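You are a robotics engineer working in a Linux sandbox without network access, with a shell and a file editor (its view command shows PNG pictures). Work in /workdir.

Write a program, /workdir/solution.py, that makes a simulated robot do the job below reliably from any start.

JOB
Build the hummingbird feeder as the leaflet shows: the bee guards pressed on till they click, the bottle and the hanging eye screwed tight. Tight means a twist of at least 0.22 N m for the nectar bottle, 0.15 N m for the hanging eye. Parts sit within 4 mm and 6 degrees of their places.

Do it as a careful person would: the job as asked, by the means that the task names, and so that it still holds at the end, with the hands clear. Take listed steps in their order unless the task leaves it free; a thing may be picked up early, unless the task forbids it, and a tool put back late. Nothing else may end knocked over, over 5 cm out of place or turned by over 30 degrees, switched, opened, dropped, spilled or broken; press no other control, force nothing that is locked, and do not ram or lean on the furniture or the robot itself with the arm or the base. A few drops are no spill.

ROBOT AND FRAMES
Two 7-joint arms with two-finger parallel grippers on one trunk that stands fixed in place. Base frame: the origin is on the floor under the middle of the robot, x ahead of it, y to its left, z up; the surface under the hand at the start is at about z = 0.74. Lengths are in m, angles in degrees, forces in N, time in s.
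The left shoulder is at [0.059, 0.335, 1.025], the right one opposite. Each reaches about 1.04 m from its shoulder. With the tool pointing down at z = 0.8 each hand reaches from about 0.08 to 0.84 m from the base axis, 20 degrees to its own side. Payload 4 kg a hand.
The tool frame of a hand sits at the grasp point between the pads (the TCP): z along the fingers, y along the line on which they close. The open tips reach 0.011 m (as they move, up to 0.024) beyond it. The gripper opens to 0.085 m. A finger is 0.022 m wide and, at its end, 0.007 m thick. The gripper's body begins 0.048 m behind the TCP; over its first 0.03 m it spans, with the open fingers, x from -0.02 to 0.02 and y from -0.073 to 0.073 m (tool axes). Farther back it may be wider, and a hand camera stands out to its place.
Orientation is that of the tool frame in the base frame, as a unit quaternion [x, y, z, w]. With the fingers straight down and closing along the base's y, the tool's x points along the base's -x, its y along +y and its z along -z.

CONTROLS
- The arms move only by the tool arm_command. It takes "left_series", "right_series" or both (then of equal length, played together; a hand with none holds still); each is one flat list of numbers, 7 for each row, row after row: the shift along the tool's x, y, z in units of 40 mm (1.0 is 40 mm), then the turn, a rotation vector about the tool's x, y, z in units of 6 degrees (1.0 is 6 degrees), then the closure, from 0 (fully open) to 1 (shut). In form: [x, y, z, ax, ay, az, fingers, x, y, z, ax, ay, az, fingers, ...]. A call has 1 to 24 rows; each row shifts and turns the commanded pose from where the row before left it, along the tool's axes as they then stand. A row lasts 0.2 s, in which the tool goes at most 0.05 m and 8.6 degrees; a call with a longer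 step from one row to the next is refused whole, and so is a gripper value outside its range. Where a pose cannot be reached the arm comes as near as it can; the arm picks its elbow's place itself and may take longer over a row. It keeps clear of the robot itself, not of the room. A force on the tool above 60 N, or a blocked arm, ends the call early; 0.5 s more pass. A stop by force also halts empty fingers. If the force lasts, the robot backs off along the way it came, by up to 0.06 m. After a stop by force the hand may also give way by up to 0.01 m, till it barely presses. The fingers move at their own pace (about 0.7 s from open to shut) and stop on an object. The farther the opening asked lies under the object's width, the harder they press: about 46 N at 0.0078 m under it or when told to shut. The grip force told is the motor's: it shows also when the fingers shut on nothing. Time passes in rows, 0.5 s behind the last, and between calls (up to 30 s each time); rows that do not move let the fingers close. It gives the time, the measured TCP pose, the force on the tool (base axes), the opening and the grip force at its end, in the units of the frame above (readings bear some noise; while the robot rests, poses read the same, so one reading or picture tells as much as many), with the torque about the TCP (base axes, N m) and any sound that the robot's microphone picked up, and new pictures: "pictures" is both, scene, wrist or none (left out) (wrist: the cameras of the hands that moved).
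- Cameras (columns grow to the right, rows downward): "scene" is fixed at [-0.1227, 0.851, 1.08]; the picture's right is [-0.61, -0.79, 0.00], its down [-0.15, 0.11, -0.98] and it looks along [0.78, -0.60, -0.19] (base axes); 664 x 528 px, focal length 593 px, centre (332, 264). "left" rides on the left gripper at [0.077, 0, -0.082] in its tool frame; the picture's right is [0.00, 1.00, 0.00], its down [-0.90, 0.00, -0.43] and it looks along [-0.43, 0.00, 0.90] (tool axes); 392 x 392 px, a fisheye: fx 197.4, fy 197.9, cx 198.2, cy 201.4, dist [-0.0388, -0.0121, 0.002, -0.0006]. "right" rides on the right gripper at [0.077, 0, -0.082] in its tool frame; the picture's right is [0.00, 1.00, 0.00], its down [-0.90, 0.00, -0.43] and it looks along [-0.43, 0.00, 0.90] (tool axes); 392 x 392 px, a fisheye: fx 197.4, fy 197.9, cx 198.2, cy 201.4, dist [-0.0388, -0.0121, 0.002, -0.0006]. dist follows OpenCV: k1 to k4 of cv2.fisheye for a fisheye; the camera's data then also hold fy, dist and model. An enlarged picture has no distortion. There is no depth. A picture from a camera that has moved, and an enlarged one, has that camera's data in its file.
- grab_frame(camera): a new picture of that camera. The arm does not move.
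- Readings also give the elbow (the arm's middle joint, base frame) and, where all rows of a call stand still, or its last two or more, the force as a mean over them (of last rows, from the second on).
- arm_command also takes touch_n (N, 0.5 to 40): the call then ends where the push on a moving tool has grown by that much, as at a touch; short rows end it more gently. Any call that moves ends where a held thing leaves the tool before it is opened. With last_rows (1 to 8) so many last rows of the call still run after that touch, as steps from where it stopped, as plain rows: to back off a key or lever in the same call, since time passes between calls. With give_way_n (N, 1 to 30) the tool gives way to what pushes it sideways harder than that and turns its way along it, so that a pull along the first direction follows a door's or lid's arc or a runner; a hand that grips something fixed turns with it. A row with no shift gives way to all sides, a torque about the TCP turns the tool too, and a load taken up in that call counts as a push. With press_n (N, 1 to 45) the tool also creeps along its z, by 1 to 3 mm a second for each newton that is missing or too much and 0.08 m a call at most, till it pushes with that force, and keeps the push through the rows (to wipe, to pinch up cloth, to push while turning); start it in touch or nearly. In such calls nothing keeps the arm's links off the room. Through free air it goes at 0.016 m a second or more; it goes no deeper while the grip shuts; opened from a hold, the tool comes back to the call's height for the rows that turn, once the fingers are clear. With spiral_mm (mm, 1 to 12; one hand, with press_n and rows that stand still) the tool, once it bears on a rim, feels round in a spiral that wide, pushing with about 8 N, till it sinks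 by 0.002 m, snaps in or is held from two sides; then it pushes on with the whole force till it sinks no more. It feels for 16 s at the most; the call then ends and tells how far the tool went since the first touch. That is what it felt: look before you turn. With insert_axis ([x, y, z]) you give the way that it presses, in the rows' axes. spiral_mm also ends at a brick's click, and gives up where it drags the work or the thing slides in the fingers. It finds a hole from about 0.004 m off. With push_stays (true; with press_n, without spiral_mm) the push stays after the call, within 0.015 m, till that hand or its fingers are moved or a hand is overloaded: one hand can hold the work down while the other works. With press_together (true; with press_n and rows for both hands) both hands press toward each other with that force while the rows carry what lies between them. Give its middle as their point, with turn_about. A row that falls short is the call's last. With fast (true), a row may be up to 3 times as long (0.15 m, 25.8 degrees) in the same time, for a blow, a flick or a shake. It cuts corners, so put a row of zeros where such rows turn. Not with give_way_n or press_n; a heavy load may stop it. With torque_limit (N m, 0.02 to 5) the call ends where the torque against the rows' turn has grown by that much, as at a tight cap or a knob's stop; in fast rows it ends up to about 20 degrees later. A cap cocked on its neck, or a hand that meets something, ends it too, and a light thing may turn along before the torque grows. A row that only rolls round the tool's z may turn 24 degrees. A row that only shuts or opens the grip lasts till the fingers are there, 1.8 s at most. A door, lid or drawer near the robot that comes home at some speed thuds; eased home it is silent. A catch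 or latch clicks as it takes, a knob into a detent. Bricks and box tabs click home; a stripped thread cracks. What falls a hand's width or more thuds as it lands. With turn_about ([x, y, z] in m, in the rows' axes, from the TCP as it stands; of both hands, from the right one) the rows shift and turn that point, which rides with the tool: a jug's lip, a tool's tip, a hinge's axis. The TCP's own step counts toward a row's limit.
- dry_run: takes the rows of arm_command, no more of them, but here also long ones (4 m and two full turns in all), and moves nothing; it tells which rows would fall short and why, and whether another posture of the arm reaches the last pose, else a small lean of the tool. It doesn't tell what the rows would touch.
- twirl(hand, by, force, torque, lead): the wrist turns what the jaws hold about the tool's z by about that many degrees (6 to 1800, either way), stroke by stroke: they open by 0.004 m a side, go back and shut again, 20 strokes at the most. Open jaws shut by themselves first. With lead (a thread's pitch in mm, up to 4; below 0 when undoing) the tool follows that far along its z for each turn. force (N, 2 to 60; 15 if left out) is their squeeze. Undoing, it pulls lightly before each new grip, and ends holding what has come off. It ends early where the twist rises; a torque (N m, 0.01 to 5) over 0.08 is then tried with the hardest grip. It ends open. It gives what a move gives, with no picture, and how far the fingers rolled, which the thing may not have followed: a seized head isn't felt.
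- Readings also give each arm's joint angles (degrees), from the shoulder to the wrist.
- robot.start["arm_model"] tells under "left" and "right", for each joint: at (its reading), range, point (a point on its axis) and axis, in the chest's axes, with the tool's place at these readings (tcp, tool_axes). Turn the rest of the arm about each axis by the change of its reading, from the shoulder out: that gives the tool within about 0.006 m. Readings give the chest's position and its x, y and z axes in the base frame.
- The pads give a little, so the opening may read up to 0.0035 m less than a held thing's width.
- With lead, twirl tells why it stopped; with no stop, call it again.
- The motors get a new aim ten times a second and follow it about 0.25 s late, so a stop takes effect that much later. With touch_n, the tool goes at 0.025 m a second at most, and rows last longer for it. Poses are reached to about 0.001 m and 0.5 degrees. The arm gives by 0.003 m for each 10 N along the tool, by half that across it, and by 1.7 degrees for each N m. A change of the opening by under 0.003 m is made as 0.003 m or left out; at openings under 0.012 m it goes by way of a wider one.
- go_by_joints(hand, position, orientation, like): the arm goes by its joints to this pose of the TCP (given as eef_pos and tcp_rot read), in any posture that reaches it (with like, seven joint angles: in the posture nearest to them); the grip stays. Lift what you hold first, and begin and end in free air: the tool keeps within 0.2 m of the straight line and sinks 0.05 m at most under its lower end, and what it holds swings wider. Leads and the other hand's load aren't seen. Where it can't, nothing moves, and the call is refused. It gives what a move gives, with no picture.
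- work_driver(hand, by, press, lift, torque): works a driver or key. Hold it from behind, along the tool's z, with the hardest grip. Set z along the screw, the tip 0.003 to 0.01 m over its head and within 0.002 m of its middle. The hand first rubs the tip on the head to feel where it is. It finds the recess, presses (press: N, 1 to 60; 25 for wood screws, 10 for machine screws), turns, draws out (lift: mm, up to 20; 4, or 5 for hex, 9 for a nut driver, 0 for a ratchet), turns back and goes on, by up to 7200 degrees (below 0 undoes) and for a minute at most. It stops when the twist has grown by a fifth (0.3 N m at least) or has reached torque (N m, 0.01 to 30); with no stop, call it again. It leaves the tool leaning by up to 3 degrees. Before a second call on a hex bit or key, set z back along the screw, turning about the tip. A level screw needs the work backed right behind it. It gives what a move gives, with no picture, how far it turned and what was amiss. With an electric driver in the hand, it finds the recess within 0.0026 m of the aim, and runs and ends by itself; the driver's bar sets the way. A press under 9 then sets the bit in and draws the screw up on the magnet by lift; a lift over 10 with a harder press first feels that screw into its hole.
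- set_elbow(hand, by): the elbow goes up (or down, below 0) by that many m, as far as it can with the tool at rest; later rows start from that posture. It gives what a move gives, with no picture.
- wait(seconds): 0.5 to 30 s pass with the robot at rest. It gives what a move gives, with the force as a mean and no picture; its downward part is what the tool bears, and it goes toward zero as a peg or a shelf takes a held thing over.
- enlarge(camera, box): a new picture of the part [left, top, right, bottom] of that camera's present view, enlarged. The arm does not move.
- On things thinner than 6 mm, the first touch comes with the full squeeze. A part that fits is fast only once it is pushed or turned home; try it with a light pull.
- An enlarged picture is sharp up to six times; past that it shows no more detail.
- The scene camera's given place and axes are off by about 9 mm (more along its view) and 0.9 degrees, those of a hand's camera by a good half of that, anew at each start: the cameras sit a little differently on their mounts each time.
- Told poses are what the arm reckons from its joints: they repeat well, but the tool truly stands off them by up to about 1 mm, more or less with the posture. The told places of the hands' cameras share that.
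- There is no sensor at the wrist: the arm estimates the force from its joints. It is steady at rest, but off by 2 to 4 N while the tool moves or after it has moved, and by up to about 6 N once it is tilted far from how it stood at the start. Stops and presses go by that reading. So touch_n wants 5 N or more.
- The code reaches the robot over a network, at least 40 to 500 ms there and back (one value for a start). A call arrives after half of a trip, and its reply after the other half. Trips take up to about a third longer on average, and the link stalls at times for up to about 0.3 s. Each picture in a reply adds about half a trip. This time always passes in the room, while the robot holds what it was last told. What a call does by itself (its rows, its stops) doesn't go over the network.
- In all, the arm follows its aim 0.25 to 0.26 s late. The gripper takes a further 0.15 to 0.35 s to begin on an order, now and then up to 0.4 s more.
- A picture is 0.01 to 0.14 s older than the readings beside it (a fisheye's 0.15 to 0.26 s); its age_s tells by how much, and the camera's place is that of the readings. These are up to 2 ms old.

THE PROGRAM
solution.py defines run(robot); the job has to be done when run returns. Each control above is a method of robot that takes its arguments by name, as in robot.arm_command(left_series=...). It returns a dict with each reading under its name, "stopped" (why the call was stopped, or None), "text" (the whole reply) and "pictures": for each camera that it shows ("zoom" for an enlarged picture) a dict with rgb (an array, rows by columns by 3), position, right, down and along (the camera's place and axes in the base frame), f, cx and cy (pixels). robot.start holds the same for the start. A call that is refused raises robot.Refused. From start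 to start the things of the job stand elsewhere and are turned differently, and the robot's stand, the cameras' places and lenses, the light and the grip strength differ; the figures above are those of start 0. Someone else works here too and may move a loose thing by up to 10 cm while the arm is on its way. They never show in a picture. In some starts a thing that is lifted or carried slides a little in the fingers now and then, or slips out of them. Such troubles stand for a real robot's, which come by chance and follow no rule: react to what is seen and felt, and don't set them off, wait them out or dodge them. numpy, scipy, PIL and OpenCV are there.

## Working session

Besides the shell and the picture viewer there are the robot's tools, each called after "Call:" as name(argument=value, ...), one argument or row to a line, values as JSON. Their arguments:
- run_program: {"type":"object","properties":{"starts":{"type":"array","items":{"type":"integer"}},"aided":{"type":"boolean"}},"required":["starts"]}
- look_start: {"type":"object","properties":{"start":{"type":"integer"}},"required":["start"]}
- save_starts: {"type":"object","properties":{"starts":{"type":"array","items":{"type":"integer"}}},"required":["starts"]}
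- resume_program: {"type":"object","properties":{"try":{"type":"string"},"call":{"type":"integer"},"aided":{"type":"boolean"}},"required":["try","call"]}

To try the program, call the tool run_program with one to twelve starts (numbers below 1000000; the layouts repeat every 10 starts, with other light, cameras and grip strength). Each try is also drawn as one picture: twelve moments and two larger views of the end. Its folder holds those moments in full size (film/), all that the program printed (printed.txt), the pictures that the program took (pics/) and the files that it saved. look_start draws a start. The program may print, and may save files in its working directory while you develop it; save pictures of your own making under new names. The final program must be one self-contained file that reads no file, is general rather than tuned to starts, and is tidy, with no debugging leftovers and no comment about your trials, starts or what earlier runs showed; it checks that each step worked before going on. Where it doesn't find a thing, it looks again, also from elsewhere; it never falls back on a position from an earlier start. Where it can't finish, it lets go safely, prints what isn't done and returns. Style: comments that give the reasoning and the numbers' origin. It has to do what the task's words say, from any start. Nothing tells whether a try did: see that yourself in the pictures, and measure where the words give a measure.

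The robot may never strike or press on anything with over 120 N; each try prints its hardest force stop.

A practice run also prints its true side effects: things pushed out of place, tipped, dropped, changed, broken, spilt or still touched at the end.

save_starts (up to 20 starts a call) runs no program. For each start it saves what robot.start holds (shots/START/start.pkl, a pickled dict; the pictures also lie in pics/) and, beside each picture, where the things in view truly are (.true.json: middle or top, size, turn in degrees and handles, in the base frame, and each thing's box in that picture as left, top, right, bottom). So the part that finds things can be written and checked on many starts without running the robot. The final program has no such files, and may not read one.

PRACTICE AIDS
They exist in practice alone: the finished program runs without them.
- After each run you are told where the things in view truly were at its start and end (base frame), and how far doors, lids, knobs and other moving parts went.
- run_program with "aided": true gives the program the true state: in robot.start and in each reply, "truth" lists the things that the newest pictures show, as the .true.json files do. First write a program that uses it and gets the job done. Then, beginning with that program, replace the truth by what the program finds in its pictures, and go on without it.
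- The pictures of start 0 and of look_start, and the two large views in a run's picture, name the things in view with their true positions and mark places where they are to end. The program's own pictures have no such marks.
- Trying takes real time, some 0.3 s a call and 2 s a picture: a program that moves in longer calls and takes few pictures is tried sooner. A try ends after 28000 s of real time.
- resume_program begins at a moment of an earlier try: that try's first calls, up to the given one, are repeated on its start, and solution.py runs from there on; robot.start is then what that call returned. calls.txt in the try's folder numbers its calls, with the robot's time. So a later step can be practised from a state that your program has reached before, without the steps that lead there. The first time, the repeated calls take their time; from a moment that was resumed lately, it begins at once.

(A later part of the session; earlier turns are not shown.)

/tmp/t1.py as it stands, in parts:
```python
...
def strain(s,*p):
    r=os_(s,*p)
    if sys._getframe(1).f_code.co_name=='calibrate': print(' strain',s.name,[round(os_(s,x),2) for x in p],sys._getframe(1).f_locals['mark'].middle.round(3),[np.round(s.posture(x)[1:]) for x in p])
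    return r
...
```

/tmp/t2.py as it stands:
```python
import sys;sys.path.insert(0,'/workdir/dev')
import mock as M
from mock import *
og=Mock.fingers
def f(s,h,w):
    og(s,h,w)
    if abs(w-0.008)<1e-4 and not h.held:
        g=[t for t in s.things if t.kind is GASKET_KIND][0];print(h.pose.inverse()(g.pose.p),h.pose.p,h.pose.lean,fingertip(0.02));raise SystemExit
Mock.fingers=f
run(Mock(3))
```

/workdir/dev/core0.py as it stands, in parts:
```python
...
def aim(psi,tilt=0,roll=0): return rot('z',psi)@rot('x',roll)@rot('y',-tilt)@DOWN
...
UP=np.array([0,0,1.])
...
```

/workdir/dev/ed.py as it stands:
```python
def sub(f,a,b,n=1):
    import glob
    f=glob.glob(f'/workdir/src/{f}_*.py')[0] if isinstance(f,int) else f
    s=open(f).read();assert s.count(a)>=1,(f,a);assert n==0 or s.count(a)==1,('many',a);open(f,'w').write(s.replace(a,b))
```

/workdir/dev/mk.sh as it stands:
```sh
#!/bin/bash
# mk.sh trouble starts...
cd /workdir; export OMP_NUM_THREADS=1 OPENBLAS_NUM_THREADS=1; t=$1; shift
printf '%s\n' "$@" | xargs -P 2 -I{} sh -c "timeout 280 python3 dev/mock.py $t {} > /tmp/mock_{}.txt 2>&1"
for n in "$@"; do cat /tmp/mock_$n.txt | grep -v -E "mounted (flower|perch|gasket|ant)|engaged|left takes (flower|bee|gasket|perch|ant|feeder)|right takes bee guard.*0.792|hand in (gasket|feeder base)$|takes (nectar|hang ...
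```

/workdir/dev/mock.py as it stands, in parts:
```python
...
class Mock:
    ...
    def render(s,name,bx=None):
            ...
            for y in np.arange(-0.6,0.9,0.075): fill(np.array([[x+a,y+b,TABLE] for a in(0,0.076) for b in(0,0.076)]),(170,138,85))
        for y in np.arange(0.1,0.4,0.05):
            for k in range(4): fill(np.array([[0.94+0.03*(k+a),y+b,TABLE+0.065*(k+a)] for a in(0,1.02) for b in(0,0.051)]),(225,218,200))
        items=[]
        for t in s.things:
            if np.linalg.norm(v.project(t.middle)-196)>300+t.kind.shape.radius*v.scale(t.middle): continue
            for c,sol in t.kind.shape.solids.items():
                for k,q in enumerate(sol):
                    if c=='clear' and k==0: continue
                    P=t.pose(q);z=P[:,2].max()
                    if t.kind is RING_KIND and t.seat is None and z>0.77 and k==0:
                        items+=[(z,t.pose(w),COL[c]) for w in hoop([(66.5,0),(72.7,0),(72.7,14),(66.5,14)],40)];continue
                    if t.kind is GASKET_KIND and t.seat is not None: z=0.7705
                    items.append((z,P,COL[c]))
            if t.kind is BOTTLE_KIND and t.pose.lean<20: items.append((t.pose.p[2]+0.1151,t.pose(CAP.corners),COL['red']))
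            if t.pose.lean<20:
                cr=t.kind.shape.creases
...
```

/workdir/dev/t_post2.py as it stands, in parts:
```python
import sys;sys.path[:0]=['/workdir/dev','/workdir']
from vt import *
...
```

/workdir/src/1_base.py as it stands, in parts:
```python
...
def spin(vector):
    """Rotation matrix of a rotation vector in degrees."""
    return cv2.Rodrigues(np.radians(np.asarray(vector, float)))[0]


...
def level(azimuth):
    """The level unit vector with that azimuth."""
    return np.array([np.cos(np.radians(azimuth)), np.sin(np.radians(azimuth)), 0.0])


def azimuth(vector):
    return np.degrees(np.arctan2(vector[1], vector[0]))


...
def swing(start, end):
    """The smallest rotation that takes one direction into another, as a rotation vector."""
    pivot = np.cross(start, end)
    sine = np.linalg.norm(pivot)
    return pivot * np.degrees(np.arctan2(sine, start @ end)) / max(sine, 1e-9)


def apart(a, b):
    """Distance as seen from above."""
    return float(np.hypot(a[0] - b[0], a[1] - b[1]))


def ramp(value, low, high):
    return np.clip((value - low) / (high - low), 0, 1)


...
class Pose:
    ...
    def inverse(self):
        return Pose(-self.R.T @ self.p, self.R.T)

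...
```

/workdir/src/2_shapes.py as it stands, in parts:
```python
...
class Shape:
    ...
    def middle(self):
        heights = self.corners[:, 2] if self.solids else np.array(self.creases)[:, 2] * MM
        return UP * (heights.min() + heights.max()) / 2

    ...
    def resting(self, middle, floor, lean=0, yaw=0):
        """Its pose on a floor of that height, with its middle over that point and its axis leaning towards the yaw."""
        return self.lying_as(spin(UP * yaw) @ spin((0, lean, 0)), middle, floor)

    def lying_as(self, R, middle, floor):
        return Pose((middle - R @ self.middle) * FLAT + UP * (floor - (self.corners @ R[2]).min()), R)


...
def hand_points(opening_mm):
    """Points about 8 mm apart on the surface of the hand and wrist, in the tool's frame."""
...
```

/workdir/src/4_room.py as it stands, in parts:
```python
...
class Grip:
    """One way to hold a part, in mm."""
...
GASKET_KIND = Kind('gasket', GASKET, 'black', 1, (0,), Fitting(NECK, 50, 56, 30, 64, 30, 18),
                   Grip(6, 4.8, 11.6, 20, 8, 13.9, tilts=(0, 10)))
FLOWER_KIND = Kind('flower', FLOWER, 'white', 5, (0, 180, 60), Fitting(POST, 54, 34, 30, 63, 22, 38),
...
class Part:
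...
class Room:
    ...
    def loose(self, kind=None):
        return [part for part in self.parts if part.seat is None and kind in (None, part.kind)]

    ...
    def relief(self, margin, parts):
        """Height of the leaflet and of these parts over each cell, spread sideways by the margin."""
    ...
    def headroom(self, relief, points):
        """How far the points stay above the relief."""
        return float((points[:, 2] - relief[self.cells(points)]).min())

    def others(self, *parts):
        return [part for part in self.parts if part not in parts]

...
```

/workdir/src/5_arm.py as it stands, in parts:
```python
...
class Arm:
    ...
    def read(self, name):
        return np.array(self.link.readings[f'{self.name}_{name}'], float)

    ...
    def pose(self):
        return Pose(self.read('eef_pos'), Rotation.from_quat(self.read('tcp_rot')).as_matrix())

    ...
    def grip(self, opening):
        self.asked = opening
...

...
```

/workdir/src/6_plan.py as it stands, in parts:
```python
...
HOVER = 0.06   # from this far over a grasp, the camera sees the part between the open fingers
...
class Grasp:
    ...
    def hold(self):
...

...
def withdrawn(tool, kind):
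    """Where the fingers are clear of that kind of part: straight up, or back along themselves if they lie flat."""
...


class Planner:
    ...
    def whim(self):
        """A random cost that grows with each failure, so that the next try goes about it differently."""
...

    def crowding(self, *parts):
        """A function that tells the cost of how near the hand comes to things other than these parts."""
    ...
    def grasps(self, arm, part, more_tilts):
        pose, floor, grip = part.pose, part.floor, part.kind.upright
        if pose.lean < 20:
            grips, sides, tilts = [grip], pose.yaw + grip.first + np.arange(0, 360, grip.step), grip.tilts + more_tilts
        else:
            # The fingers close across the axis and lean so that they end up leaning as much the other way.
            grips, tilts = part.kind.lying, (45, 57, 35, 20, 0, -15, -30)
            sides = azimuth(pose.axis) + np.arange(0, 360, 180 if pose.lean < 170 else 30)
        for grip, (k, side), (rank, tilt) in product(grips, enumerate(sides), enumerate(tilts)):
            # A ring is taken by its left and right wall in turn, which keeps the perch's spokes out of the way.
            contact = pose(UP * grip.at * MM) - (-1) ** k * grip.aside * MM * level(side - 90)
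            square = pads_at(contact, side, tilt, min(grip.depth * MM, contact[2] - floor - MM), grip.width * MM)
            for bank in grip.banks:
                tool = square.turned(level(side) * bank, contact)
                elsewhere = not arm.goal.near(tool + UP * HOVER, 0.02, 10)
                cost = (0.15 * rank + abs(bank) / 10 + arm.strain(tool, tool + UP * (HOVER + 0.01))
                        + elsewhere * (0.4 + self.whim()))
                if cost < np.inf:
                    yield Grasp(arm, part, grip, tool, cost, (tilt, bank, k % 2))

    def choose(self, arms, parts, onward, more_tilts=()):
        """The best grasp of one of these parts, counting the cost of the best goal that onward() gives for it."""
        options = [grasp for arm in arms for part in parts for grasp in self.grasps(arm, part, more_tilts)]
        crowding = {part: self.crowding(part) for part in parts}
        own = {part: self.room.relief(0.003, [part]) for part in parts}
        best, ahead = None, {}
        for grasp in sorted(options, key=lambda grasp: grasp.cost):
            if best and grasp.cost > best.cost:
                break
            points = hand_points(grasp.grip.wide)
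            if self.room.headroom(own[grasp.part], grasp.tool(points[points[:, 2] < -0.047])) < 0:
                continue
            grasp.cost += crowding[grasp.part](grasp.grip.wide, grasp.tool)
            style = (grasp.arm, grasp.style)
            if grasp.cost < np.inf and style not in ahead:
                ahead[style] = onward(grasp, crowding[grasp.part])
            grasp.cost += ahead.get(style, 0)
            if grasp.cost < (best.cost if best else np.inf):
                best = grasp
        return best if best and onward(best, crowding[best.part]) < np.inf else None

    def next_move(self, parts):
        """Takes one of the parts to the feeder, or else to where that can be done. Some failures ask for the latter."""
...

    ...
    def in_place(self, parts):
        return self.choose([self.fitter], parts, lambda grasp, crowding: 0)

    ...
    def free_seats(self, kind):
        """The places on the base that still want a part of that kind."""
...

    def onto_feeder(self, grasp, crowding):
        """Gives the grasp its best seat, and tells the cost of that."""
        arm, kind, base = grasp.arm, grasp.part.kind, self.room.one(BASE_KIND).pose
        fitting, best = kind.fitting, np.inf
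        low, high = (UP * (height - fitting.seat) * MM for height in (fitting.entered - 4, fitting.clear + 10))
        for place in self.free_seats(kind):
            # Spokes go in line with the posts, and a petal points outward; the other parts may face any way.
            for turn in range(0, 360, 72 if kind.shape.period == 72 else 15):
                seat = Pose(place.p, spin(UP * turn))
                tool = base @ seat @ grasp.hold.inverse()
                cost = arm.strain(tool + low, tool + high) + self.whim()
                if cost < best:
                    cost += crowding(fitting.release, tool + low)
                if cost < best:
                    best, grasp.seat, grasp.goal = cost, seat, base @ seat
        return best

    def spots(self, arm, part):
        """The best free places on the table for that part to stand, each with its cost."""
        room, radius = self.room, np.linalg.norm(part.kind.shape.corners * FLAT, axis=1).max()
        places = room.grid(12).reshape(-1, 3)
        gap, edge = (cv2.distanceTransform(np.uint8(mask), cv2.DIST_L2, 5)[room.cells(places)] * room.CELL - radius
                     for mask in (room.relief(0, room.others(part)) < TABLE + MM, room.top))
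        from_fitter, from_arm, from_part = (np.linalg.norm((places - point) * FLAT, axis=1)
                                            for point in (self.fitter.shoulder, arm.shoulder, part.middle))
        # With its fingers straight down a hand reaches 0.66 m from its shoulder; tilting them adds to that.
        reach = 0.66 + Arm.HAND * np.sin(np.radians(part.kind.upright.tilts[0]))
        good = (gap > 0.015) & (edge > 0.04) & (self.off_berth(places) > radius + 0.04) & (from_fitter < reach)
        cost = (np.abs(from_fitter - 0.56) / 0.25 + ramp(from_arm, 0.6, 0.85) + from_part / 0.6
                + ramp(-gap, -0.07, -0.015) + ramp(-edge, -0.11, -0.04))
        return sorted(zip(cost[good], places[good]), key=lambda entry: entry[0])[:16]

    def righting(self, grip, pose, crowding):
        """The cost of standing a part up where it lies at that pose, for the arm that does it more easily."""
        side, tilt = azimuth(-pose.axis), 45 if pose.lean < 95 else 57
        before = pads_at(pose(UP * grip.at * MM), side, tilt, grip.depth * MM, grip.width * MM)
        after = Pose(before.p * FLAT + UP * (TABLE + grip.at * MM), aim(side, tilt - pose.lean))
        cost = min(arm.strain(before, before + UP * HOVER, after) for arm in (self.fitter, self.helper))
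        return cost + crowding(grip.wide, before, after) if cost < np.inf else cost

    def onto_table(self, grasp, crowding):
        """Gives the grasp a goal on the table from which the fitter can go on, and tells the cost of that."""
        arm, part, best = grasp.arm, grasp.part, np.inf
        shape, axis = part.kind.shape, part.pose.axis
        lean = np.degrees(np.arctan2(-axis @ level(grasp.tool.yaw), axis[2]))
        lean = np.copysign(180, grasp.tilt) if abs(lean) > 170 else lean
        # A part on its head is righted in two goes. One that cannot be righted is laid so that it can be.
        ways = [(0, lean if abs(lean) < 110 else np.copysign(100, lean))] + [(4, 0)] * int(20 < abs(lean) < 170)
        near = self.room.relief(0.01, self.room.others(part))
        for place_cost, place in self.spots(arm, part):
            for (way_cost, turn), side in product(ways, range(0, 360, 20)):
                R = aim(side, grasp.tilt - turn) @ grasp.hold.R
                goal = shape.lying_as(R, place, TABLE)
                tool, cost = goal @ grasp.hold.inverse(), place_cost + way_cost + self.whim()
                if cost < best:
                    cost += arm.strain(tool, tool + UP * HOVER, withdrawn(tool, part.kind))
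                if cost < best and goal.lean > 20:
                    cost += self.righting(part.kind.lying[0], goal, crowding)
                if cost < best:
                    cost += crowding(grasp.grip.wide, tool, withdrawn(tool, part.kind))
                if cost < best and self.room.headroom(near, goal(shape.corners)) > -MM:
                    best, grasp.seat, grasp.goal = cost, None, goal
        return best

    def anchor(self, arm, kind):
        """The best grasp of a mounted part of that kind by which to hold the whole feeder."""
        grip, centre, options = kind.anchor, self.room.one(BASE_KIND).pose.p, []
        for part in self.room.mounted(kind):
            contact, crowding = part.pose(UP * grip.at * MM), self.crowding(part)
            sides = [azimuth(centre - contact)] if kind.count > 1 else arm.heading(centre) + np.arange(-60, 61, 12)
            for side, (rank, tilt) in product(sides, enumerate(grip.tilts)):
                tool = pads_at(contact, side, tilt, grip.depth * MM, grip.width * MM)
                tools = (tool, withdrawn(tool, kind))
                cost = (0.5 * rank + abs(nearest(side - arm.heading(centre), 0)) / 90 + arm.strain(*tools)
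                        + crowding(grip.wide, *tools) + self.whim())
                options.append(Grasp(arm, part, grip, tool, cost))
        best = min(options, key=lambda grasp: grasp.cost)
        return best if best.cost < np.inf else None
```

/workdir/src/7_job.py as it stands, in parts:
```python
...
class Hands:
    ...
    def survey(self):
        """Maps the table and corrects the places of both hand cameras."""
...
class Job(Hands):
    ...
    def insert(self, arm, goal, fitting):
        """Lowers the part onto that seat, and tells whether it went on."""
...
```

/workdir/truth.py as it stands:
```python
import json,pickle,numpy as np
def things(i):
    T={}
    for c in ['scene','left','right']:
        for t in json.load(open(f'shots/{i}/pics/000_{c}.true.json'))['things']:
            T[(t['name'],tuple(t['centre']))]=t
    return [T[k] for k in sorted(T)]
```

```bash
cd /workdir; sed -i "s/if c=='clear' and k==0: continue/if c=='clear' and k==0 or c=='shade': continue/" dev/mock.py; export OMP_NUM_THREADS=1 OPENBLAS_NUM_THREADS=1; python3 /tmp/t2.py | tail -2; cat runs/011_start41/pics/004_zoom.json | head -c 600; ls runs/011_start41/pics | sed -n 7,30p | tr '\n' ' '
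```

```text
   [156] MOCK left takes feeder base w=25.5 shift=0.1 [0.748 0.215 0.767] tilt 20 j7 0
[-0.00973206 -0.01386016  0.02673503] [ 0.59292881 -0.03993933  0.76781993] 147.9423060323162 0.024321986086221555
{"position": [0.5352, -0.2009, 1.1467], "right": [-0.0004, -1.0, -0.0], "down": [-0.9999, 0.0004, 0.0122], "along": [-0.0122, 0.0, -0.9999], "f": 450.6, "cx": 358.7, "cy": 249.9, "age_s": 0.19}003_right.json 003_right.png 004_zoom.json 004_zoom.png 005_zoom.json 005_zoom.png 006_zoom.json 006_zoom.png 007_zoom.json 007_zoom.png 009_zoom.json 009_zoom.png 012_zoom.json 012_zoom.png 014_zoom.json 014_zoom.png 017_zoom.json 017_zoom.png 023_zoom.json 023_zoom.png 029_zoom.json 029_zoom.png 030_zoom.json 030_zoom.png 
```

```bash
cd /workdir; python3 - <<'EOF'
import sys;sys.path.insert(0,'/workdir/dev')
from ed import sub
sub(4,"Grip(6, 4.8, 11.6, 20, 8, 13.9","Grip(6, 4.8, 10.5, 20, 4.5, 13.9")
sub(6,"""        cost = (np.abs(from_fitter - 0.56) / 0.25 + ramp(from_arm, 0.6, 0.85) + from_part / 0.6
                + ramp(-gap, -0.07, -0.015) + ramp(-edge, -0.11, -0.04))
""","""        tall = part.kind.shape.middle[2]   # a tall part is in the way of the hand farther off
        cost = (np.abs(from_fitter - 0.56) / 0.25 + ramp(from_arm, 0.6, 0.85) + from_part / 0.6
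                + ramp(-gap, -0.06 - tall, -0.015) * (1 + 25 * tall) + ramp(-edge, -0.11, -0.04))
""")
EOF
dev/mk.sh 0 1 2 3 4 5 6 7 8 9 0
```

```text
=== start 1
   [82] MOCK left puts gasket [0.535 0.095 0.743] fall 0.0 lean 0
nectar bottle: a part that is in the way cannot be moved
Not done: nectar bottle, ant moat, hanging eye
=== 1: clock 472 cpu 30 calls 369 pics 131 real 46; mounted 13 clicks 5 tight []
=== start 2
   [77] MOCK left takes nectar bottle w=57.6 shift=0.1 [0.607 0.267 0.769] tilt 45 j7 137
   [86] MOCK left puts nectar bottle [0.565 0.395 0.813] fall 0.0 lean 0
ant moat: it has slid in the fingers
   [567] MOCK left puts ant moat [0.595 0.455 0.75 ] fall -0.0 lean 0
ant moat: it has slid in the fingers
   [594] MOCK left puts ant moat [0.595 0.485 0.75 ] fall 0.0 lean 0
   [657] MOCK left takes hanging eye w=21.3 shift=0.0 [ 0.637 -0.259  0.747] tilt 49 j7 32
   [664] MOCK left puts hanging eye [0.565 0.005 0.749] fall -0.3 lean 104
   [693] MOCK right takes hanging eye w=29.4 shift=0.0 [0.565 0.005 0.747] tilt 57 j7 135
   [705] MOCK right puts hanging eye [0.565 0.005 0.762] fall 0.0 lean 0
The feeder is built.
=== 2: clock 870 cpu 59 calls 592 pics 150 real 81; mounted 16 clicks 5 tight [np.float64(0.38), np.float64(0.53)]
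=== start 3
   [84] MOCK left puts gasket [ 0.595 -0.025  0.743] fall 0.0 lean 0
   [105] MOCK right takes nectar bottle w=57.9 shift=0.0 [0.769 0.032 0.769] tilt 45 j7 98
   [116] MOCK right puts nectar bottle [0.625 0.035 0.813] fall -0.0 lean 0
   [192] MOCK left puts gasket [0.595 0.397 0.743] fall -0.0 lean 0
flower: the flower is not where it was seen
   [360] MOCK right takes flower w=30.9 shift=0.5 [ 0.795 -0.203  0.747] tilt 28 j7 -6
   [367] MOCK right puts flower [ 0.595 -0.056  0.747] fall -0.0 lean 0
ant moat: it has slid in the fingers
   [685] MOCK left puts ant moat [0.625 0.425 0.75 ] fall -0.0 lean 0
ant moat: it has slid in the fingers
   [714] MOCK left puts ant moat [0.595 0.455 0.75 ] fall 0.0 lean 0
   [774] MOCK left takes hanging eye w=21.3 shift=0.0 [ 0.672 -0.126  0.747] tilt 49 j7 -12
   [782] MOCK left puts hanging eye [0.565 0.035 0.749] fall -0.3 lean 104
   [811] MOCK right takes hanging eye w=29.4 shift=0.0 [0.565 0.035 0.747] tilt 57 j7 128
   [823] MOCK right puts hanging eye [0.565 0.005 0.762] fall -0.0 lean 0
The feeder is built.
=== 3: clock 992 cpu 70 calls 668 pics 163 real 96; mounted 16 clicks 5 tight [np.float64(0.54), np.float64(0.51)]
=== start 4
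   [82] MOCK left puts bee guard [0.595 0.365 0.748] fall -0.0 lean 0
   [443] MOCK left takes nectar bottle w=57.6 shift=0.1 [0.484 0.154 0.769] tilt 20 j7 -81
   [453] MOCK left puts nectar bottle [0.595 0.515 0.813] fall -0.0 lean 0
   [634] MOCK left takes hanging eye w=21.3 shift=0.0 [0.545 0.025 0.747] tilt 29 j7 65
   [641] MOCK left puts hanging eye [0.565 0.035 0.749] fall -0.3 lean 104
   [668] MOCK right takes hanging eye w=29.4 shift=0.0 [0.565 0.035 0.747] tilt 57 j7 128
   [679] MOCK right puts hanging eye [0.565 0.005 0.761] fall -0.0 lean 0
The feeder is built.
=== 4: clock 835 cpu 62 calls 571 pics 138 real 86; mounted 16 clicks 5 tight [np.float64(0.52), np.float64(0.55)]
=== start 5
   [417] MOCK left takes nectar bottle w=57.6 shift=0.1 [0.693 0.093 0.769] tilt 57 j7 -5
   [426] MOCK left puts nectar bottle [0.595 0.035 0.813] fall -0.0 lean 0
   [585] MOCK left takes hanging eye w=21.3 shift=0.2 [ 0.831 -0.112  0.747] tilt 49 j7 115
   [593] MOCK left puts hanging eye [0.565 0.005 0.749] fall -0.3 lean 104
   [620] MOCK right takes hanging eye w=29.7 shift=0.2 [0.565 0.005 0.747] tilt 57 j7 135
   [631] MOCK right puts hanging eye [0.565 0.005 0.761] fall -0.0 lean 0
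The feeder is built.
=== 5: clock 787 cpu 46 calls 542 pics 134 real 68; mounted 16 clicks 5 tight [np.float64(0.42), np.float64(0.55)]
=== start 6
   [83] MOCK left puts bee guard [0.625 0.335 0.748] fall -0.0 lean 0
   [237] MOCK right takes flower w=30.9 shift=0.4 [ 0.627 -0.385  0.747] tilt 28 j7 1
   [244] MOCK right puts flower [ 0.565 -0.234  0.747] fall -0.0 lean 0
   [293] MOCK right takes flower w=30.9 shift=0.8 [ 0.933 -0.195  0.747] tilt 36 j7 15
   [300] MOCK right puts flower [ 0.655 -0.116  0.747] fall -0.0 lean 0
   [498] MOCK left puts nectar bottle [0.625 0.395 0.813] fall -0.0 lean 0
ant moat: it has slid in the fingers
   [633] MOCK left puts ant moat [0.625 0.335 0.75 ] fall -0.0 lean 0
   [686] MOCK left takes hanging eye w=21.3 shift=0.0 [ 0.751 -0.073  0.747] tilt 49 j7 36
   [693] MOCK left puts hanging eye [ 0.565 -0.025  0.749] fall -0.2 lean 104
   [724] MOCK right takes hanging eye w=29.1 shift=0.2 [ 0.565 -0.025  0.747] tilt 57 j7 137
   [736] MOCK right puts hanging eye [ 0.565 -0.055  0.761] fall -0.0 lean 0
The feeder is built.
=== 6: clock 893 cpu 58 calls 614 pics 147 real 80; mounted 16 clicks 5 tight [np.float64(0.46), np.float64(0.56)]
=== start 7
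   [82] MOCK left puts bee guard [0.565 0.275 0.748] fall -0.0 lean 0
   [101] MOCK left puts gasket [0.595 0.575 0.743] fall 0.0 lean 0
   [120] MOCK left puts flower [0.625 0.006 0.747] fall -0.0 lean 0
flower: the flower is not where it was seen
   [516] MOCK right puts nectar bottle [0.595 0.425 0.813] fall -0.0 lean 0
ant moat: it has slid in the fingers
   [658] MOCK left puts ant moat [0.625 0.365 0.75 ] fall -0.0 lean 0
   [708] MOCK left takes hanging eye w=21.3 shift=0.0 [ 0.718 -0.001  0.747] tilt 29 j7 25
   [715] MOCK left puts hanging eye [ 0.595 -0.025  0.749] fall -0.2 lean 104
   [745] MOCK right takes hanging eye w=29.4 shift=0.0 [ 0.595 -0.025  0.747] tilt 57 j7 132
   [757] MOCK right puts hanging eye [ 0.565 -0.025  0.761] fall -0.0 lean 0
The feeder is built.
=== 7: clock 913 cpu 57 calls 634 pics 157 real 82; mounted 16 clicks 5 tight [np.float64(0.38), np.float64(0.55)]
=== start 8
   [227] MOCK right takes flower w=31.2 shift=0.6 [ 0.653 -0.414  0.747] tilt 28 j7 -89
   [235] MOCK right puts flower [ 0.595 -0.055  0.747] fall -0.0 lean 0
   [284] MOCK right takes flower w=30.9 shift=0.8 [ 0.875 -0.251  0.747] tilt 36 j7 -36
   [292] MOCK right puts flower [ 0.595 -0.056  0.747] fall -0.0 lean 0
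   [461] MOCK right takes bee guard w=15.0 shift=0.0 [ 0.814 -0.325  0.747] tilt 28 j7 -2
   [469] MOCK right puts bee guard [ 0.565 -0.025  0.748] fall -0.0 lean 0
   [514] MOCK left takes nectar bottle w=57.9 shift=0.0 [ 0.751 -0.004  0.769] tilt 45 j7 -43
   [524] MOCK left puts nectar bottle [0.595 0.455 0.813] fall -0.0 lean 0
   [679] MOCK right takes hanging eye w=29.4 shift=0.0 [ 0.689 -0.167  0.747] tilt 57 j7 1
   [688] MOCK right puts hanging eye [ 0.565 -0.025  0.762] fall 0.0 lean 0
The feeder is built.
=== 8: clock 855 cpu 33 calls 590 pics 140 real 56; mounted 16 clicks 5 tight [np.float64(0.42), np.float64(0.53)]
=== start 9
   [253] MOCK left puts flower [0.625 0.396 0.747] fall -0.0 lean 0
   [428] MOCK left takes nectar bottle w=57.9 shift=0.0 [0.726 0.041 0.769] tilt 45 j7 -115
   [437] MOCK left puts nectar bottle [0.595 0.455 0.813] fall -0.0 lean 0
ant moat: it has slid in the fingers
   [576] MOCK left puts ant moat [0.625 0.425 0.75 ] fall 0.0 lean 0
ant moat: it has slid in the fingers
   [602] MOCK left puts ant moat [0.655 0.395 0.75 ] fall -0.0 lean 0
ant moat: it has slid in the fingers
   [629] MOCK left puts ant moat [0.595 0.455 0.75 ] fall -0.0 lean 0
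   [697] MOCK left takes hanging eye w=21.3 shift=0.0 [ 0.506 -0.038  0.747] tilt 22 j7 -86
   [706] MOCK left puts hanging eye [0.565 0.035 0.749] fall -0.3 lean 104
   [738] MOCK right takes hanging eye w=29.4 shift=0.0 [0.565 0.035 0.747] tilt 57 j7 128
   [750] MOCK right puts hanging eye [0.565 0.005 0.762] fall 0.0 lean 0
The feeder is built.
=== 9: clock 907 cpu 75 calls 624 pics 157 real 101; mounted 16 clicks 5 tight [np.float64(0.4), np.float64(0.55)]
=== start 0
   [81] MOCK left takes nectar bottle w=57.9 shift=0.0 [0.58  0.196 0.769] tilt 45 j7 141
   [90] MOCK left puts nectar bottle [0.565 0.695 0.813] fall -0.0 lean 0
   [595] MOCK right takes hanging eye w=29.4 shift=0.0 [ 0.636 -0.054  0.747] tilt 57 j7 -1
   [608] MOCK right puts hanging eye [ 0.565 -0.025  0.761] fall -0.0 lean 0
The feeder is built.
=== 0: clock 773 cpu 35 calls 541 pics 134 real 58; mounted 16 clicks 5 tight [np.float64(0.42), np.float64(0.53)]
```

```bash
cd /workdir; cat > dev/t_plan.py <<'EOF'
import sys;sys.path.insert(0,'/workdir/dev')
import mock as M
from mock import *
m=Mock(0);j=Job(m);j.survey();R=j.room;P=j.plan
def setup(rng,kind):
    c=np.array([0.059,0.335,0])+level(rng.uniform(-18,-4))*rng.uniform(0.575,0.65);c[2]=TABLE
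    b=Part(BASE_KIND,Pose(c,spin(UP*rng.uniform(0,72))),seat=Pose(np.zeros(3)));R.parts=[b]
    for k in (RING_KIND,GASKET_KIND,FLOWER_KIND,GUARD_KIND,BOTTLE_KIND,MOAT_KIND,EYE_KIND):
        if k is kind: break
        for s in P.free_seats(k): R.parts.append(Part(k,b.pose@s,seat=s))
    for k in (kind,)+((MOAT_KIND,EYE_KIND) if kind is BOTTLE_KIND else ()):
        while 1:
            p=np.array([rng.uniform(0.49,0.88),rng.uniform(-0.38,0.33),TABLE])
            if all(apart(p,o.middle)>o.kind.shape.radius+k.shape.radius+0.005 for o in R.parts) and min(apart(p,a.shoulder) for a in(j.left,j.right))<0.86: break
        R.parts.append(Part(k,k.shape.resting(p,TABLE,k.leans[0],rng.uniform(0,360))))
    return R.one(kind)
kind={'eye':EYE_KIND,'bottle':BOTTLE_KIND,'moat':MOAT_KIND}[sys.argv[1]]
for n in range(int(sys.argv[2]),int(sys.argv[3])):
    rng=np.random.default_rng(n);p=setup(rng,kind);out=f'{n} {p.middle[:2].round(2)} az{azimuth(p.pose.axis):.0f}:'
    for _ in range(6):
        t0=time.process_time();g=P.next_move([p]);dt=time.process_time()-t0
        if g is None: out+=f' FAIL({dt:.1f}s)';break
        out+=f' | {g.arm.name[0]} t{g.style[0]} b{g.style[1]} c{g.cost:.1f} ({dt:.1f}s)'
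        if g.seat is not None: break
        lean=min(kind.leans,key=lambda l:abs(l-g.goal.lean));yaw=azimuth(g.goal.axis) if lean else g.goal.yaw
        p.pose=kind.shape.resting(g.goal(kind.shape.middle),TABLE,lean,yaw);out+=f' -> {p.middle[:2].round(2)} {lean} az{yaw:.0f}'
    print(out,flush=True)
e=EYE.resting(UP,TABLE,105);print(e(UP*0.028),e(UP*0.0046))
EOF
export OMP_NUM_THREADS=1 OPENBLAS_NUM_THREADS=1; python3 dev/t_plan.py eye 0 14 > /tmp/a.txt & python3 dev/t_plan.py bottle 0 14 > /tmp/b.txt; wait; cat /tmp/a.txt /tmp/b.txt
```

```text
0 [0.5 0.2] az-31: | l t20 b-22 c8.2 (7.8s) -> [0.56 0.04] 105 az-54 | r t57 b0 c1.7 (4.9s) -> [0.56 0.01] 0 az120 | l t0 b0 c0.5 (0.0s)
1 [ 0.86 -0.16] az152: | l t57 b0 c2.0 (1.2s) -> [0.56 0.04] 0 az40 | l t0 b0 c1.1 (0.0s)
2 [0.53 0.05] az-98: | r t57 b0 c1.2 (3.2s) -> [ 0.56 -0.03] 0 az120 | l t0 b0 c0.6 (0.0s)
3 [ 0.72 -0.31] az156: | r t57 b0 c1.6 (1.8s) -> [ 0.56 -0.03] 0 az120 | l t0 b0 c0.5 (0.0s)
4 [0.52 0.05] az136: | r t57 b0 c2.1 (5.8s) -> [0.56 0.01] 0 az120 | l t0 b0 c0.7 (0.0s)
5 [ 0.6  -0.34] az138: | l t57 b0 c1.5 (2.2s) -> [0.56 0.09] 0 az60 | l t0 b0 c1.0 (0.0s)
6 [0.74 0.1 ] az119: | l t20 b22 c8.5 (3.5s) -> [ 0.6  -0.03] 105 az126 | l t57 b0 c1.1 (2.7s) -> [0.56 0.04] 0 az40 | l t0 b0 c0.6 (0.0s)
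7 [ 0.58 -0.17] az-46: | l t45 b-22 c7.8 (9.0s) -> [0.56 0.04] 105 az-54 | r t57 b0 c1.7 (4.6s) -> [0.56 0.01] 0 az120 | l t0 b0 c1.1 (0.0s)
8 [ 0.64 -0.07] az134: | l t57 b0 c1.3 (2.4s) -> [0.56 0.04] 0 az40 | l t0 b0 c1.1 (0.0s)
9 [0.79 0.13] az-30: | l t45 b22 c8.0 (2.1s) -> [0.56 0.04] 105 az-66 | r t57 b0 c1.7 (4.2s) -> [0.56 0.01] 0 az120 | l t0 b0 c0.5 (0.0s)
10 [ 0.55 -0.02] az49: | l t57 b0 c1.6 (4.7s) -> [0.56 0.09] 0 az60 | l t0 b0 c0.5 (0.0s)
11 [ 0.5  -0.27] az-26: | l t45 b-22 c8.4 (9.7s) -> [ 0.56 -0.03] 105 az-54 | r t57 b0 c1.7 (6.2s) -> [ 0.56 -0.03] 0 az120 | l t0 b0 c0.7 (0.0s)
12 [ 0.56 -0.13] az83: | l t57 b0 c2.3 (7.3s) -> [0.56 0.01] 0 az40 | l t0 b0 c1.1 (0.0s)
13 [ 0.59 -0.33] az-19: | l t45 b-22 c8.1 (8.4s) -> [0.56 0.04] 105 az-54 | r t57 b0 c1.7 (5.8s) -> [0.56 0.01] 0 az120 | l t0 b0 c1.0 (0.0s)
[0.00630267 0.         0.74570782] [-0.0163      0.          0.75176419]
0 [0.85 0.05] az-97: | r t45 b-20 c4.3 (0.3s) -> [ 0.6  -0.03] 0 az-60 | l t0 b0 c0.8 (0.0s)
1 [ 0.86 -0.16] az152: | r t45 b0 c2.0 (0.4s) -> [ 0.56 -0.03] 0 az120 | l t0 b0 c1.0 (0.0s)
2 [ 0.77 -0.25] az20: | r t0 b-20 c6.6 (0.9s) -> [0.6  0.46] 0 az80 | l t0 b0 c0.4 (0.0s)
3 [ 0.72 -0.31] az156: | l t57 b0 c2.4 (1.0s) -> [0.6  0.43] 0 az100 | l t0 b0 c0.4 (0.0s)
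4 [0.52 0.05] az136: | l t35 b0 c1.8 (1.9s) -> [0.6  0.54] 0 az-60 | l t0 b0 c0.5 (0.0s)
5 [ 0.6  -0.34] az138: | l t57 b0 c2.1 (1.5s) -> [0.6  0.51] 0 az-80 | l t0 b0 c0.8 (0.0s)
6 [ 0.54 -0.34] az-54: | r t-15 b0 c2.2 (1.5s) -> [ 0.6  -0.03] 0 az60 | l t0 b0 c0.8 (0.0s)
7 [ 0.58 -0.17] az-46: | r t45 b0 c3.0 (2.9s) -> [ 0.53 -0.12] 0 az-60 | l t0 b0 c1.4 (0.0s)
8 [ 0.64 -0.07] az134: | l t45 b0 c1.4 (0.9s) -> [0.6  0.46] 0 az-80 | l t0 b0 c0.9 (0.0s)
9 [0.79 0.13] az-30: | l t35 b0 c6.7 (1.9s) -> [0.62 0.54] 90 az100 | l t45 b0 c1.2 (1.1s) -> [0.6  0.54] 0 az-60 | l t0 b0 c0.4 (0.0s)
10 [ 0.55 -0.02] az49: | l t45 b0 c1.6 (2.1s) -> [0.56 0.04] 0 az-120 | l t0 b0 c0.4 (0.0s)
11 [ 0.5  -0.27] az-26: | r t0 b0 c2.5 (1.8s) -> [ 0.56 -0.08] 0 az60 | l t0 b0 c1.1 (0.0s)
12 [ 0.56 -0.13] az83: | l t45 b0 c1.9 (2.0s) -> [0.6  0.43] 0 az100 | l t0 b0 c0.9 (0.0s)
13 [ 0.59 -0.33] az-19: | r t-15 b0 c2.1 (0.9s) -> [ 0.6  -0.03] 0 az60 | l t0 b0 c1.2 (0.0s)
[0.00630267 0.         0.74570782] [-0.0163      0.          0.75176419]
```

```bash
cd /workdir; python3 - <<'EOF'
import sys;sys.path.insert(0,'/workdir/dev')
from ed import sub
sub(6,"""        after = Pose(before.p * FLAT + UP * (TABLE + grip.at * MM), aim(side, tilt - pose.lean))
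""","""        after = Pose(pose.p * FLAT + UP * TABLE, spin(swing(pose.axis, UP)) @ pose.R) @ pose.inverse() @ before
""")
sub(6,"ahead[style] = onward(grasp, crowding[grasp.part])","ahead[style] = onward(grasp, crowding[grasp.part], best.cost - grasp.cost if best else np.inf)")
sub(6,"lambda grasp, crowding: 0","lambda *_: 0")
sub(6,"""    def onto_feeder(self, grasp, crowding):
        \"\"\"Gives the grasp its best seat, and tells the cost of that.\"\"\"""","""    def onto_feeder(self, grasp, crowding, limit=np.inf):
        \"\"\"Gives the grasp its best seat, and tells the cost of that if it is under the limit.\"\"\"""")
sub(6,"""        fitting, best = kind.fitting, np.inf
""","""        fitting, best = kind.fitting, limit
""")
sub(6,"""                    best, grasp.seat, grasp.goal = cost, seat, base @ seat
        return best
""","""                    best, grasp.seat, grasp.goal = cost, seat, base @ seat
        return best if best < limit else np.inf
""")
s=open('/workdir/src/6_plan.py').read()
a=s.index("    def onto_table(");b=s.index("    def anchor(")
s=s[:a]+'''    def onto_table(self, grasp, crowding, limit=np.inf):
        """Gives the grasp a goal on the table from which the fitter can go on, and tells the cost of that."""
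        arm, part, best = grasp.arm, grasp.part, limit
        shape, axis = part.kind.shape, part.pose.axis
        lean = np.degrees(np.arctan2(-axis @ level(grasp.tool.yaw), axis[2]))
        lean = np.copysign(180, grasp.tilt) if abs(lean) > 170 else lean
        # A part on its head is righted in two goes. One that cannot be righted is laid so that it can be.
        ways = [(0, lean if abs(lean) < 110 else np.copysign(100, lean))] + [(4, 0)] * int(20 < abs(lean) < 170)
        stances = [(cost, shape.lying_as(aim(side, grasp.tilt - turn) @ grasp.hold.R, np.zeros(3), TABLE))
                   for cost, turn in ways for side in range(0, 360, 20)]
        stances = [(cost, goal, goal @ grasp.hold.inverse()) for cost, goal in stances]
        stances = [entry for entry in stances if entry[2](hand_points(grasp.grip.wide))[:, 2].min() > TABLE]
        near = self.room.relief(0.01, self.room.others(part))
        for (place_cost, place), (way_cost, goal, tool) in product(self.spots(arm, part), stances):
            goal, tool, cost = goal + place * FLAT, tool + place * FLAT, place_cost + way_cost + self.whim()
            if cost < best:
                cost += arm.strain(tool, tool + UP * HOVER, withdrawn(tool, part.kind))
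            if cost < best and goal.lean > 20:
                cost += self.righting(part.kind.lying[0], goal, crowding)
            if cost < best:
                cost += crowding(grasp.grip.wide, tool, withdrawn(tool, part.kind))
            if cost < best and self.room.headroom(near, goal(shape.corners)) > -MM:
                best, grasp.seat, grasp.goal = cost, None, goal
        return best if best < limit else np.inf

'''+s[b:]
open('/workdir/src/6_plan.py','w').write(s)
EOF
export OMP_NUM_THREADS=1 OPENBLAS_NUM_THREADS=1; python3 dev/t_plan.py eye 0 100 > /tmp/a.txt & python3 dev/t_plan.py bottle 0 100 > /tmp/b.txt; wait; head -14 /tmp/a.txt; echo; grep -E "FAIL|\|.*\|.*\|.*\||b-?2" /tmp/a.txt /tmp/b.txt | cut -c1-170; grep -c "|.*|.*|" /tmp/a.txt /tmp/b.txt
```

```text
0 [0.5 0.2] az-31: | l t20 b0 c6.3 (2.1s) -> [0.6  0.51] 105 az-60 | l t57 b0 c1.3 (1.6s) -> [0.6  0.51] 0 az-60 | l t0 b0 c0.5 (0.0s)
1 [ 0.86 -0.16] az152: | l t57 b0 c2.0 (0.5s) -> [0.56 0.04] 0 az40 | l t0 b0 c1.1 (0.0s)
2 [0.53 0.05] az-98: | r t57 b0 c1.2 (0.3s) -> [ 0.56 -0.03] 0 az120 | l t0 b0 c0.6 (0.0s)
3 [ 0.72 -0.31] az156: | r t57 b0 c1.6 (0.4s) -> [ 0.56 -0.03] 0 az120 | l t0 b0 c0.5 (0.0s)
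4 [0.52 0.05] az136: | r t57 b0 c2.1 (4.1s) -> [0.56 0.01] 0 az120 | l t0 b0 c0.7 (0.0s)
5 [ 0.6  -0.34] az138: | l t57 b0 c1.5 (0.6s) -> [0.56 0.09] 0 az60 | l t0 b0 c1.0 (0.0s)
6 [0.74 0.1 ] az119: | l t20 b0 c7.4 (1.0s) -> [ 0.56 -0.03] 105 az120 | l t57 b0 c1.1 (0.5s) -> [0.56 0.04] 0 az40 | l t0 b0 c0.6 (0.0s)
7 [ 0.58 -0.17] az-46: | l t45 b0 c5.8 (1.9s) -> [ 0.56 -0.03] 105 az-60 | r t57 b0 c1.7 (1.3s) -> [ 0.56 -0.03] 0 az120 | l t0 b0 c1.1 (0.0s)
8 [ 0.64 -0.07] az134: | l t57 b0 c1.3 (0.5s) -> [0.56 0.04] 0 az40 | l t0 b0 c1.1 (0.0s)
9 [0.79 0.13] az-30: | l t20 b0 c6.9 (1.1s) -> [0.56 0.01] 105 az-60 | r t57 b0 c1.7 (1.6s) -> [0.56 0.01] 0 az120 | l t0 b0 c0.5 (0.0s)
10 [ 0.55 -0.02] az49: | l t57 b0 c1.6 (2.2s) -> [0.56 0.09] 0 az60 | l t0 b0 c0.5 (0.0s)
11 [ 0.5  -0.27] az-26: | l t45 b0 c6.3 (1.5s) -> [ 0.56 -0.03] 105 az-60 | r t57 b0 c1.7 (1.0s) -> [ 0.56 -0.03] 0 az120 | l t0 b0 c0.7 (0.0s)
12 [ 0.56 -0.13] az83: | l t57 b0 c2.3 (1.6s) -> [0.56 0.01] 0 az40 | l t0 b0 c1.1 (0.0s)
13 [ 0.59 -0.33] az-19: | r t0 b0 c6.5 (1.3s) -> [ 0.6  -0.03] 105 az-60 | r t57 b0 c1.7 (0.7s) -> [ 0.56 -0.03] 0 az120 | l t0 b0 c1.0 (0.0s)

/tmp/a.txt:32 [0.87 0.31] az-118: | l t20 b-22 c8.8 (1.4s) -> [0.62 0.46] 105 az114 | l t57 b0 c1.4 (1.5s) -> [0.6  0.46] 0 az-80 | l t0 b0 c0.8 (0.0s)
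/tmp/a.txt:41 [0.81 0.22] az126: | l t0 b22 c9.4 (0.7s) -> [0.6  0.51] 105 az-94 | l t57 b0 c1.5 (1.2s) -> [0.6  0.51] 0 az-60 | l t0 b0 c1.0 (0.0s)
/tmp/a.txt:43 [0.82 0.04] az81: | r t35 b-22 c8.9 (1.3s) -> [0.56 0.01] 105 az46 | l t57 b0 c2.0 (1.7s) -> [0.56 0.04] 0 az40 | l t0 b0 c0.4 (0.0s)
/tmp/a.txt:49 [0.73 0.09] az5: | l t57 b22 c9.3 (0.6s) -> [ 0.6  -0.03] 105 az-66 | r t57 b0 c1.7 (0.8s) -> [ 0.56 -0.03] 0 az120 | l t0 b0 c0.8 (0.0s)
/tmp/a.txt:70 [0.87 0.15] az165: | l t35 b-22 c9.1 (0.7s) -> [0.56 0.01] 105 az134 | l t57 b0 c1.5 (0.7s) -> [0.56 0.04] 0 az40 | l t0 b0 c0.9 (0.0s)
/tmp/a.txt:84 [ 0.83 -0.22] az-95: | r t20 b-22 c9.1 (1.6s) -> [ 0.56 -0.03] 105 az134 | l t57 b0 c1.1 (0.4s) -> [0.56 0.09] 0 az60 | l t0 b0 c1.1 (0.0s)
/tmp/a.txt:97 [ 0.87 -0.25] az-91: | r t20 b-22 c9.7 (1.2s) -> [ 0.56 -0.03] 105 az134 | l t57 b0 c1.2 (0.4s) -> [0.56 0.07] 0 az40 | l t0 b0 c0.7 (0.0s)
/tmp/b.txt:0 [0.85 0.05] az-97: | r t45 b-20 c4.3 (0.2s) -> [ 0.6  -0.03] 0 az-60 | l t0 b0 c0.8 (0.0s)
/tmp/b.txt:2 [ 0.77 -0.25] az20: | r t0 b-20 c6.6 (0.3s) -> [0.6  0.46] 0 az80 | l t0 b0 c0.4 (0.0s)
/tmp/b.txt:16 [ 0.82 -0.35] az-71: | r t0 b20 c5.2 (0.3s) -> [ 0.56 -0.08] 0 az40 | l t0 b0 c1.0 (0.0s)
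/tmp/b.txt:22 [ 0.74 -0.05] az-4: | r t0 b20 c5.3 (0.7s) -> [ 0.56 -0.08] 0 az40 | l t0 b0 c1.0 (0.0s)
/tmp/b.txt:27 [ 0.8  -0.37] az72: | r t0 b-20 c4.4 (0.4s) -> [ 0.6  -0.03] 0 az100 | l t0 b0 c0.8 (0.0s)
/tmp/b.txt:30 [ 0.83 -0.15] az39: FAIL(0.3s)
/tmp/b.txt:32 [0.87 0.31] az-118: | l t45 b-20 c3.5 (0.2s) -> [0.6  0.43] 0 az80 | l t0 b0 c0.5 (0.0s)
/tmp/b.txt:34 [ 0.74 -0.04] az-76: | r t45 b-20 c4.6 (0.8s) -> [ 0.53 -0.12] 0 az-80 | l t0 b0 c1.4 (0.0s)
/tmp/b.txt:36 [ 0.83 -0.21] az51: FAIL(0.4s)
/tmp/b.txt:43 [0.82 0.04] az81: | l t45 b20 c4.4 (0.4s) -> [0.6  0.51] 0 az120 | l t0 b0 c0.4 (0.0s)
/tmp/b.txt:44 [ 0.87 -0.26] az-51: | r t35 b20 c10.6 (0.3s) -> [ 0.6  -0.03] 90 az120 | l t45 b0 c1.3 (0.4s) -> [0.6  0.43] 0 az100 | l t0 b0 c0.4 (0.0s)
/tmp/b.txt:45 [ 0.81 -0.02] az-79: | r t45 b-20 c4.4 (0.5s) -> [ 0.6  -0.03] 0 az-60 | l t0 b0 c0.9 (0.0s)
/tmp/b.txt:56 [0.77 0.01] az85: | l t45 b20 c4.1 (0.5s) -> [0.6  0.51] 0 az120 | l t0 b0 c0.4 (0.0s)
/tmp/b.txt:66 [ 0.73 -0.04] az-54: | r t0 b20 c5.0 (0.7s) -> [0.62 0.07] 0 az60 | l t0 b0 c0.9 (0.0s)
/tmp/b.txt:69 [ 0.78 -0.04] az-66: | r t20 b-20 c4.8 (0.6s) -> [ 0.56 -0.08] 0 az80 | l t0 b0 c1.1 (0.0s)
/tmp/b.txt:73 [ 0.87 -0.22] az12: FAIL(0.2s)
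/tmp/b.txt:82 [ 0.87 -0.09] az-22: | r t35 b20 c10.0 (0.2s) -> [0.62 0.09] 90 az60 | l t45 b0 c1.9 (0.5s) -> [0.6  0.54] 0 az-60 | l t0 b0 c0.8 (0.0s)
/tmp/b.txt:84 [ 0.83 -0.22] az-95: | r t45 b-20 c5.3 (0.3s) -> [0.53 0.07] 0 az100 | l t0 b0 c0.8 (0.0s)
/tmp/b.txt:97 [ 0.87 -0.25] az-91: | r t-15 b20 c6.3 (0.2s) -> [0.6  0.04] 0 az40 | l t0 b0 c0.5 (0.0s)
/tmp/a.txt:58
/tmp/b.txt:9
```

```bash
cd /workdir; sed -i 's|abs(bank) / 10|abs(bank) / 4|' src/6_plan.py; cat > /tmp/t4.py <<'EOF'
import sys;sys.argv=['','bottle','0','0']
exec(open('/workdir/dev/t_plan.py').read())
for n in (30,36,73):
    p=setup(np.random.default_rng(n),kind);cr=P.crowding(p);own=R.relief(0.003,[p]);print(n,[(o.kind.name,o.middle.round(2)) for o in R.loose()])
    for arm in (j.left,j.right):
        for g in P.grasps(arm,p,()):
            pts=hand_points(g.grip.wide);print(' ',arm.name,g.style,round(g.cost,2),'own',round(R.headroom(own,g.tool(pts[pts[:,2]<-0.047])),4),'crowd',cr(g.grip.wide,g.tool),'onward',P.onto_table(g,cr))
EOF
python3 /tmp/t4.py
```

```text
[0.00630267 0.         0.74570782] [-0.0163      0.          0.75176419]
30 [('nectar bottle', array([ 0.83, -0.15,  0.77])), ('ant moat', array([0.65, 0.04, 0.75])), ('hanging eye', array([ 0.64, -0.04,  0.75]))]
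  right (45, 0, 0) 0.54 own -0.0068 crowd 0 onward inf
  right (57, 0, 0) 0.55 own -0.0189 crowd 0 onward 7.947240542119153
  right (35, 0, 0) 0.73 own 0.0019 crowd 0 onward inf
  right (20, 0, 0) 1.72 own 0.0121 crowd 0 onward inf
  right (-30, 0, 1) 2.27 own 0.0057 crowd 0 onward inf
  right (45, 20, 0) 5.54 own -0.0048 crowd 0 onward inf
  right (45, -20, 0) 5.4 own -0.0048 crowd 0 onward inf
  right (57, 20, 0) 5.64 own -0.0162 crowd 0 onward 7.905242892970762
  right (57, -20, 0) 5.55 own -0.0162 crowd 0 onward 7.905242892970762
  right (35, 20, 0) 6.35 own 0.0034 crowd 0 onward inf
  right (35, -20, 0) 5.7 own 0.0034 crowd 0 onward inf
  right (20, -20, 0) 6.12 own 0.013 crowd 0 onward inf
36 [('nectar bottle', array([ 0.83, -0.21,  0.77])), ('ant moat', array([ 0.62, -0.09,  0.75])), ('hanging eye', array([ 0.6 , -0.24,  0.75]))]
  right (45, 0, 0) 0.54 own -0.0068 crowd 0 onward inf
  right (57, 0, 0) 1.03 own -0.0189 crowd 0 onward 7.881745065030402
  right (35, 0, 0) 1.02 own 0.0019 crowd 0 onward inf
  right (20, 0, 0) 1.82 own 0.0121 crowd 0 onward inf
  right (-30, 0, 1) 2.09 own 0.0057 crowd 0 onward inf
  right (45, 20, 0) 6.18 own -0.0048 crowd 0 onward inf
  right (45, -20, 0) 5.97 own -0.0048 crowd 0 onward inf
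  right (57, 20, 0) 5.94 own -0.0162 crowd 0 onward 7.839747415882011
  right (57, -20, 0) 5.55 own -0.0162 crowd 0 onward 7.839747415882011
  right (35, -20, 0) 5.71 own 0.0034 crowd 0 onward inf
  right (20, -20, 0) 5.89 own 0.013 crowd 0 onward inf
  right (-15, 20, 1) 6.92 own 0.0154 crowd 0 onward inf
  right (-30, 20, 1) 6.93 own 0.007 crowd 0 onward inf
73 [('nectar bottle', array([ 0.87, -0.22,  0.77])), ('ant moat', array([0.82, 0.13, 0.75])), ('hanging eye', array([ 0.53, -0.06,  0.75]))]
  right (45, 0, 0) 0.4 own -0.0068 crowd 0 onward inf
  right (57, 0, 0) 0.55 own -0.0189 crowd 0 onward inf
  right (35, 0, 0) 0.85 own 0.0019 crowd 0 onward inf
  right (45, 20, 0) 5.4 own -0.0048 crowd 0 onward inf
  right (45, -20, 0) 5.4 own -0.0048 crowd 0 onward inf
  right (57, 20, 0) 5.55 own -0.0162 crowd 0 onward inf
  right (57, -20, 0) 5.55 own -0.0162 crowd 0 onward inf
  right (35, 20, 0) 5.98 own 0.0034 crowd 0 onward inf
  right (35, -20, 0) 5.79 own 0.0034 crowd 0 onward inf
```

```bash
cd /workdir; cat > /tmp/t4.py <<'EOF'
import sys;sys.argv=['','bottle','0','0']
exec(open('/workdir/dev/t_plan.py').read())
for n in (30,):
    p=setup(np.random.default_rng(n),kind);cr=P.crowding(p)
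    g=[g for g in P.grasps(j.right,p,()) if g.style==(35,0,0)][0]
    print([(round(c,1),x[:2].round(2).tolist()) for c,x in P.spots(j.right,p)])
    for c,x in P.spots(j.right,p)[:2]:
      for side in range(0,360,20):
        goal=BOTTLE.lying_as(aim(side,g.tilt)@g.hold.R,x,TABLE);tool=goal@g.hold.inverse()
        print(side,round(j.right.strain(tool,tool+UP*HOVER),2),P.righting(kind.lying[0],goal,cr),cr(80,tool))
EOF
python3 /tmp/t4.py
```

```text
[0.00630267 0.         0.74570782] [-0.0163      0.          0.75176419]
[(np.float64(2.1), [0.6, 0.46]), (np.float64(2.1), [0.62, 0.46]), (np.float64(2.1), [0.6, 0.49]), (np.float64(2.2), [0.6, 0.51]), (np.float64(2.2), [0.62, 0.49]), (np.float64(2.2), [0.66, 0.46]), (np.float64(2.3), [0.6, 0.54]), (np.float64(2.3), [0.62, 0.51]), (np.float64(2.3), [0.66, 0.49]), (np.float64(2.3), [0.68, 0.46]), (np.float64(2.4), [0.6, 0.43]), (np.float64(2.4), [0.6, 0.57]), (np.float64(2.4), [0.62, 0.54]), (np.float64(2.4), [0.66, 0.51]), (np.float64(2.4), [0.68, 0.49]), (np.float64(2.5), [0.62, 0.43])]
0 inf inf 0
20 inf inf 0
40 inf inf 0
60 inf inf 0
80 inf 0.705642488209671 0
100 inf 0.672743305759974 0
120 inf 0.7012059427154457 0
140 inf inf 0
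160 inf inf 0
180 inf inf 0
200 inf inf 0
220 inf inf 0
240 inf inf 0
260 inf 0.9571862914666258 0
280 inf 0.6727298585378313 0
300 inf 0.6929102371975404 0
320 inf inf 0
340 inf inf 0
0 inf inf 0
20 inf inf 0
40 inf inf 0
60 inf inf 0
80 inf 0.7155751376412186 0
100 inf 0.6156230394599431 0
120 inf inf 0
140 inf inf 0
160 inf inf 0
180 inf inf 0
200 inf inf 0
220 inf inf 0
240 inf inf 0
260 inf inf 0
280 inf 0.6149516052863683 0
300 inf 0.6335212560872496 0
320 inf inf 0
340 inf inf 0
```

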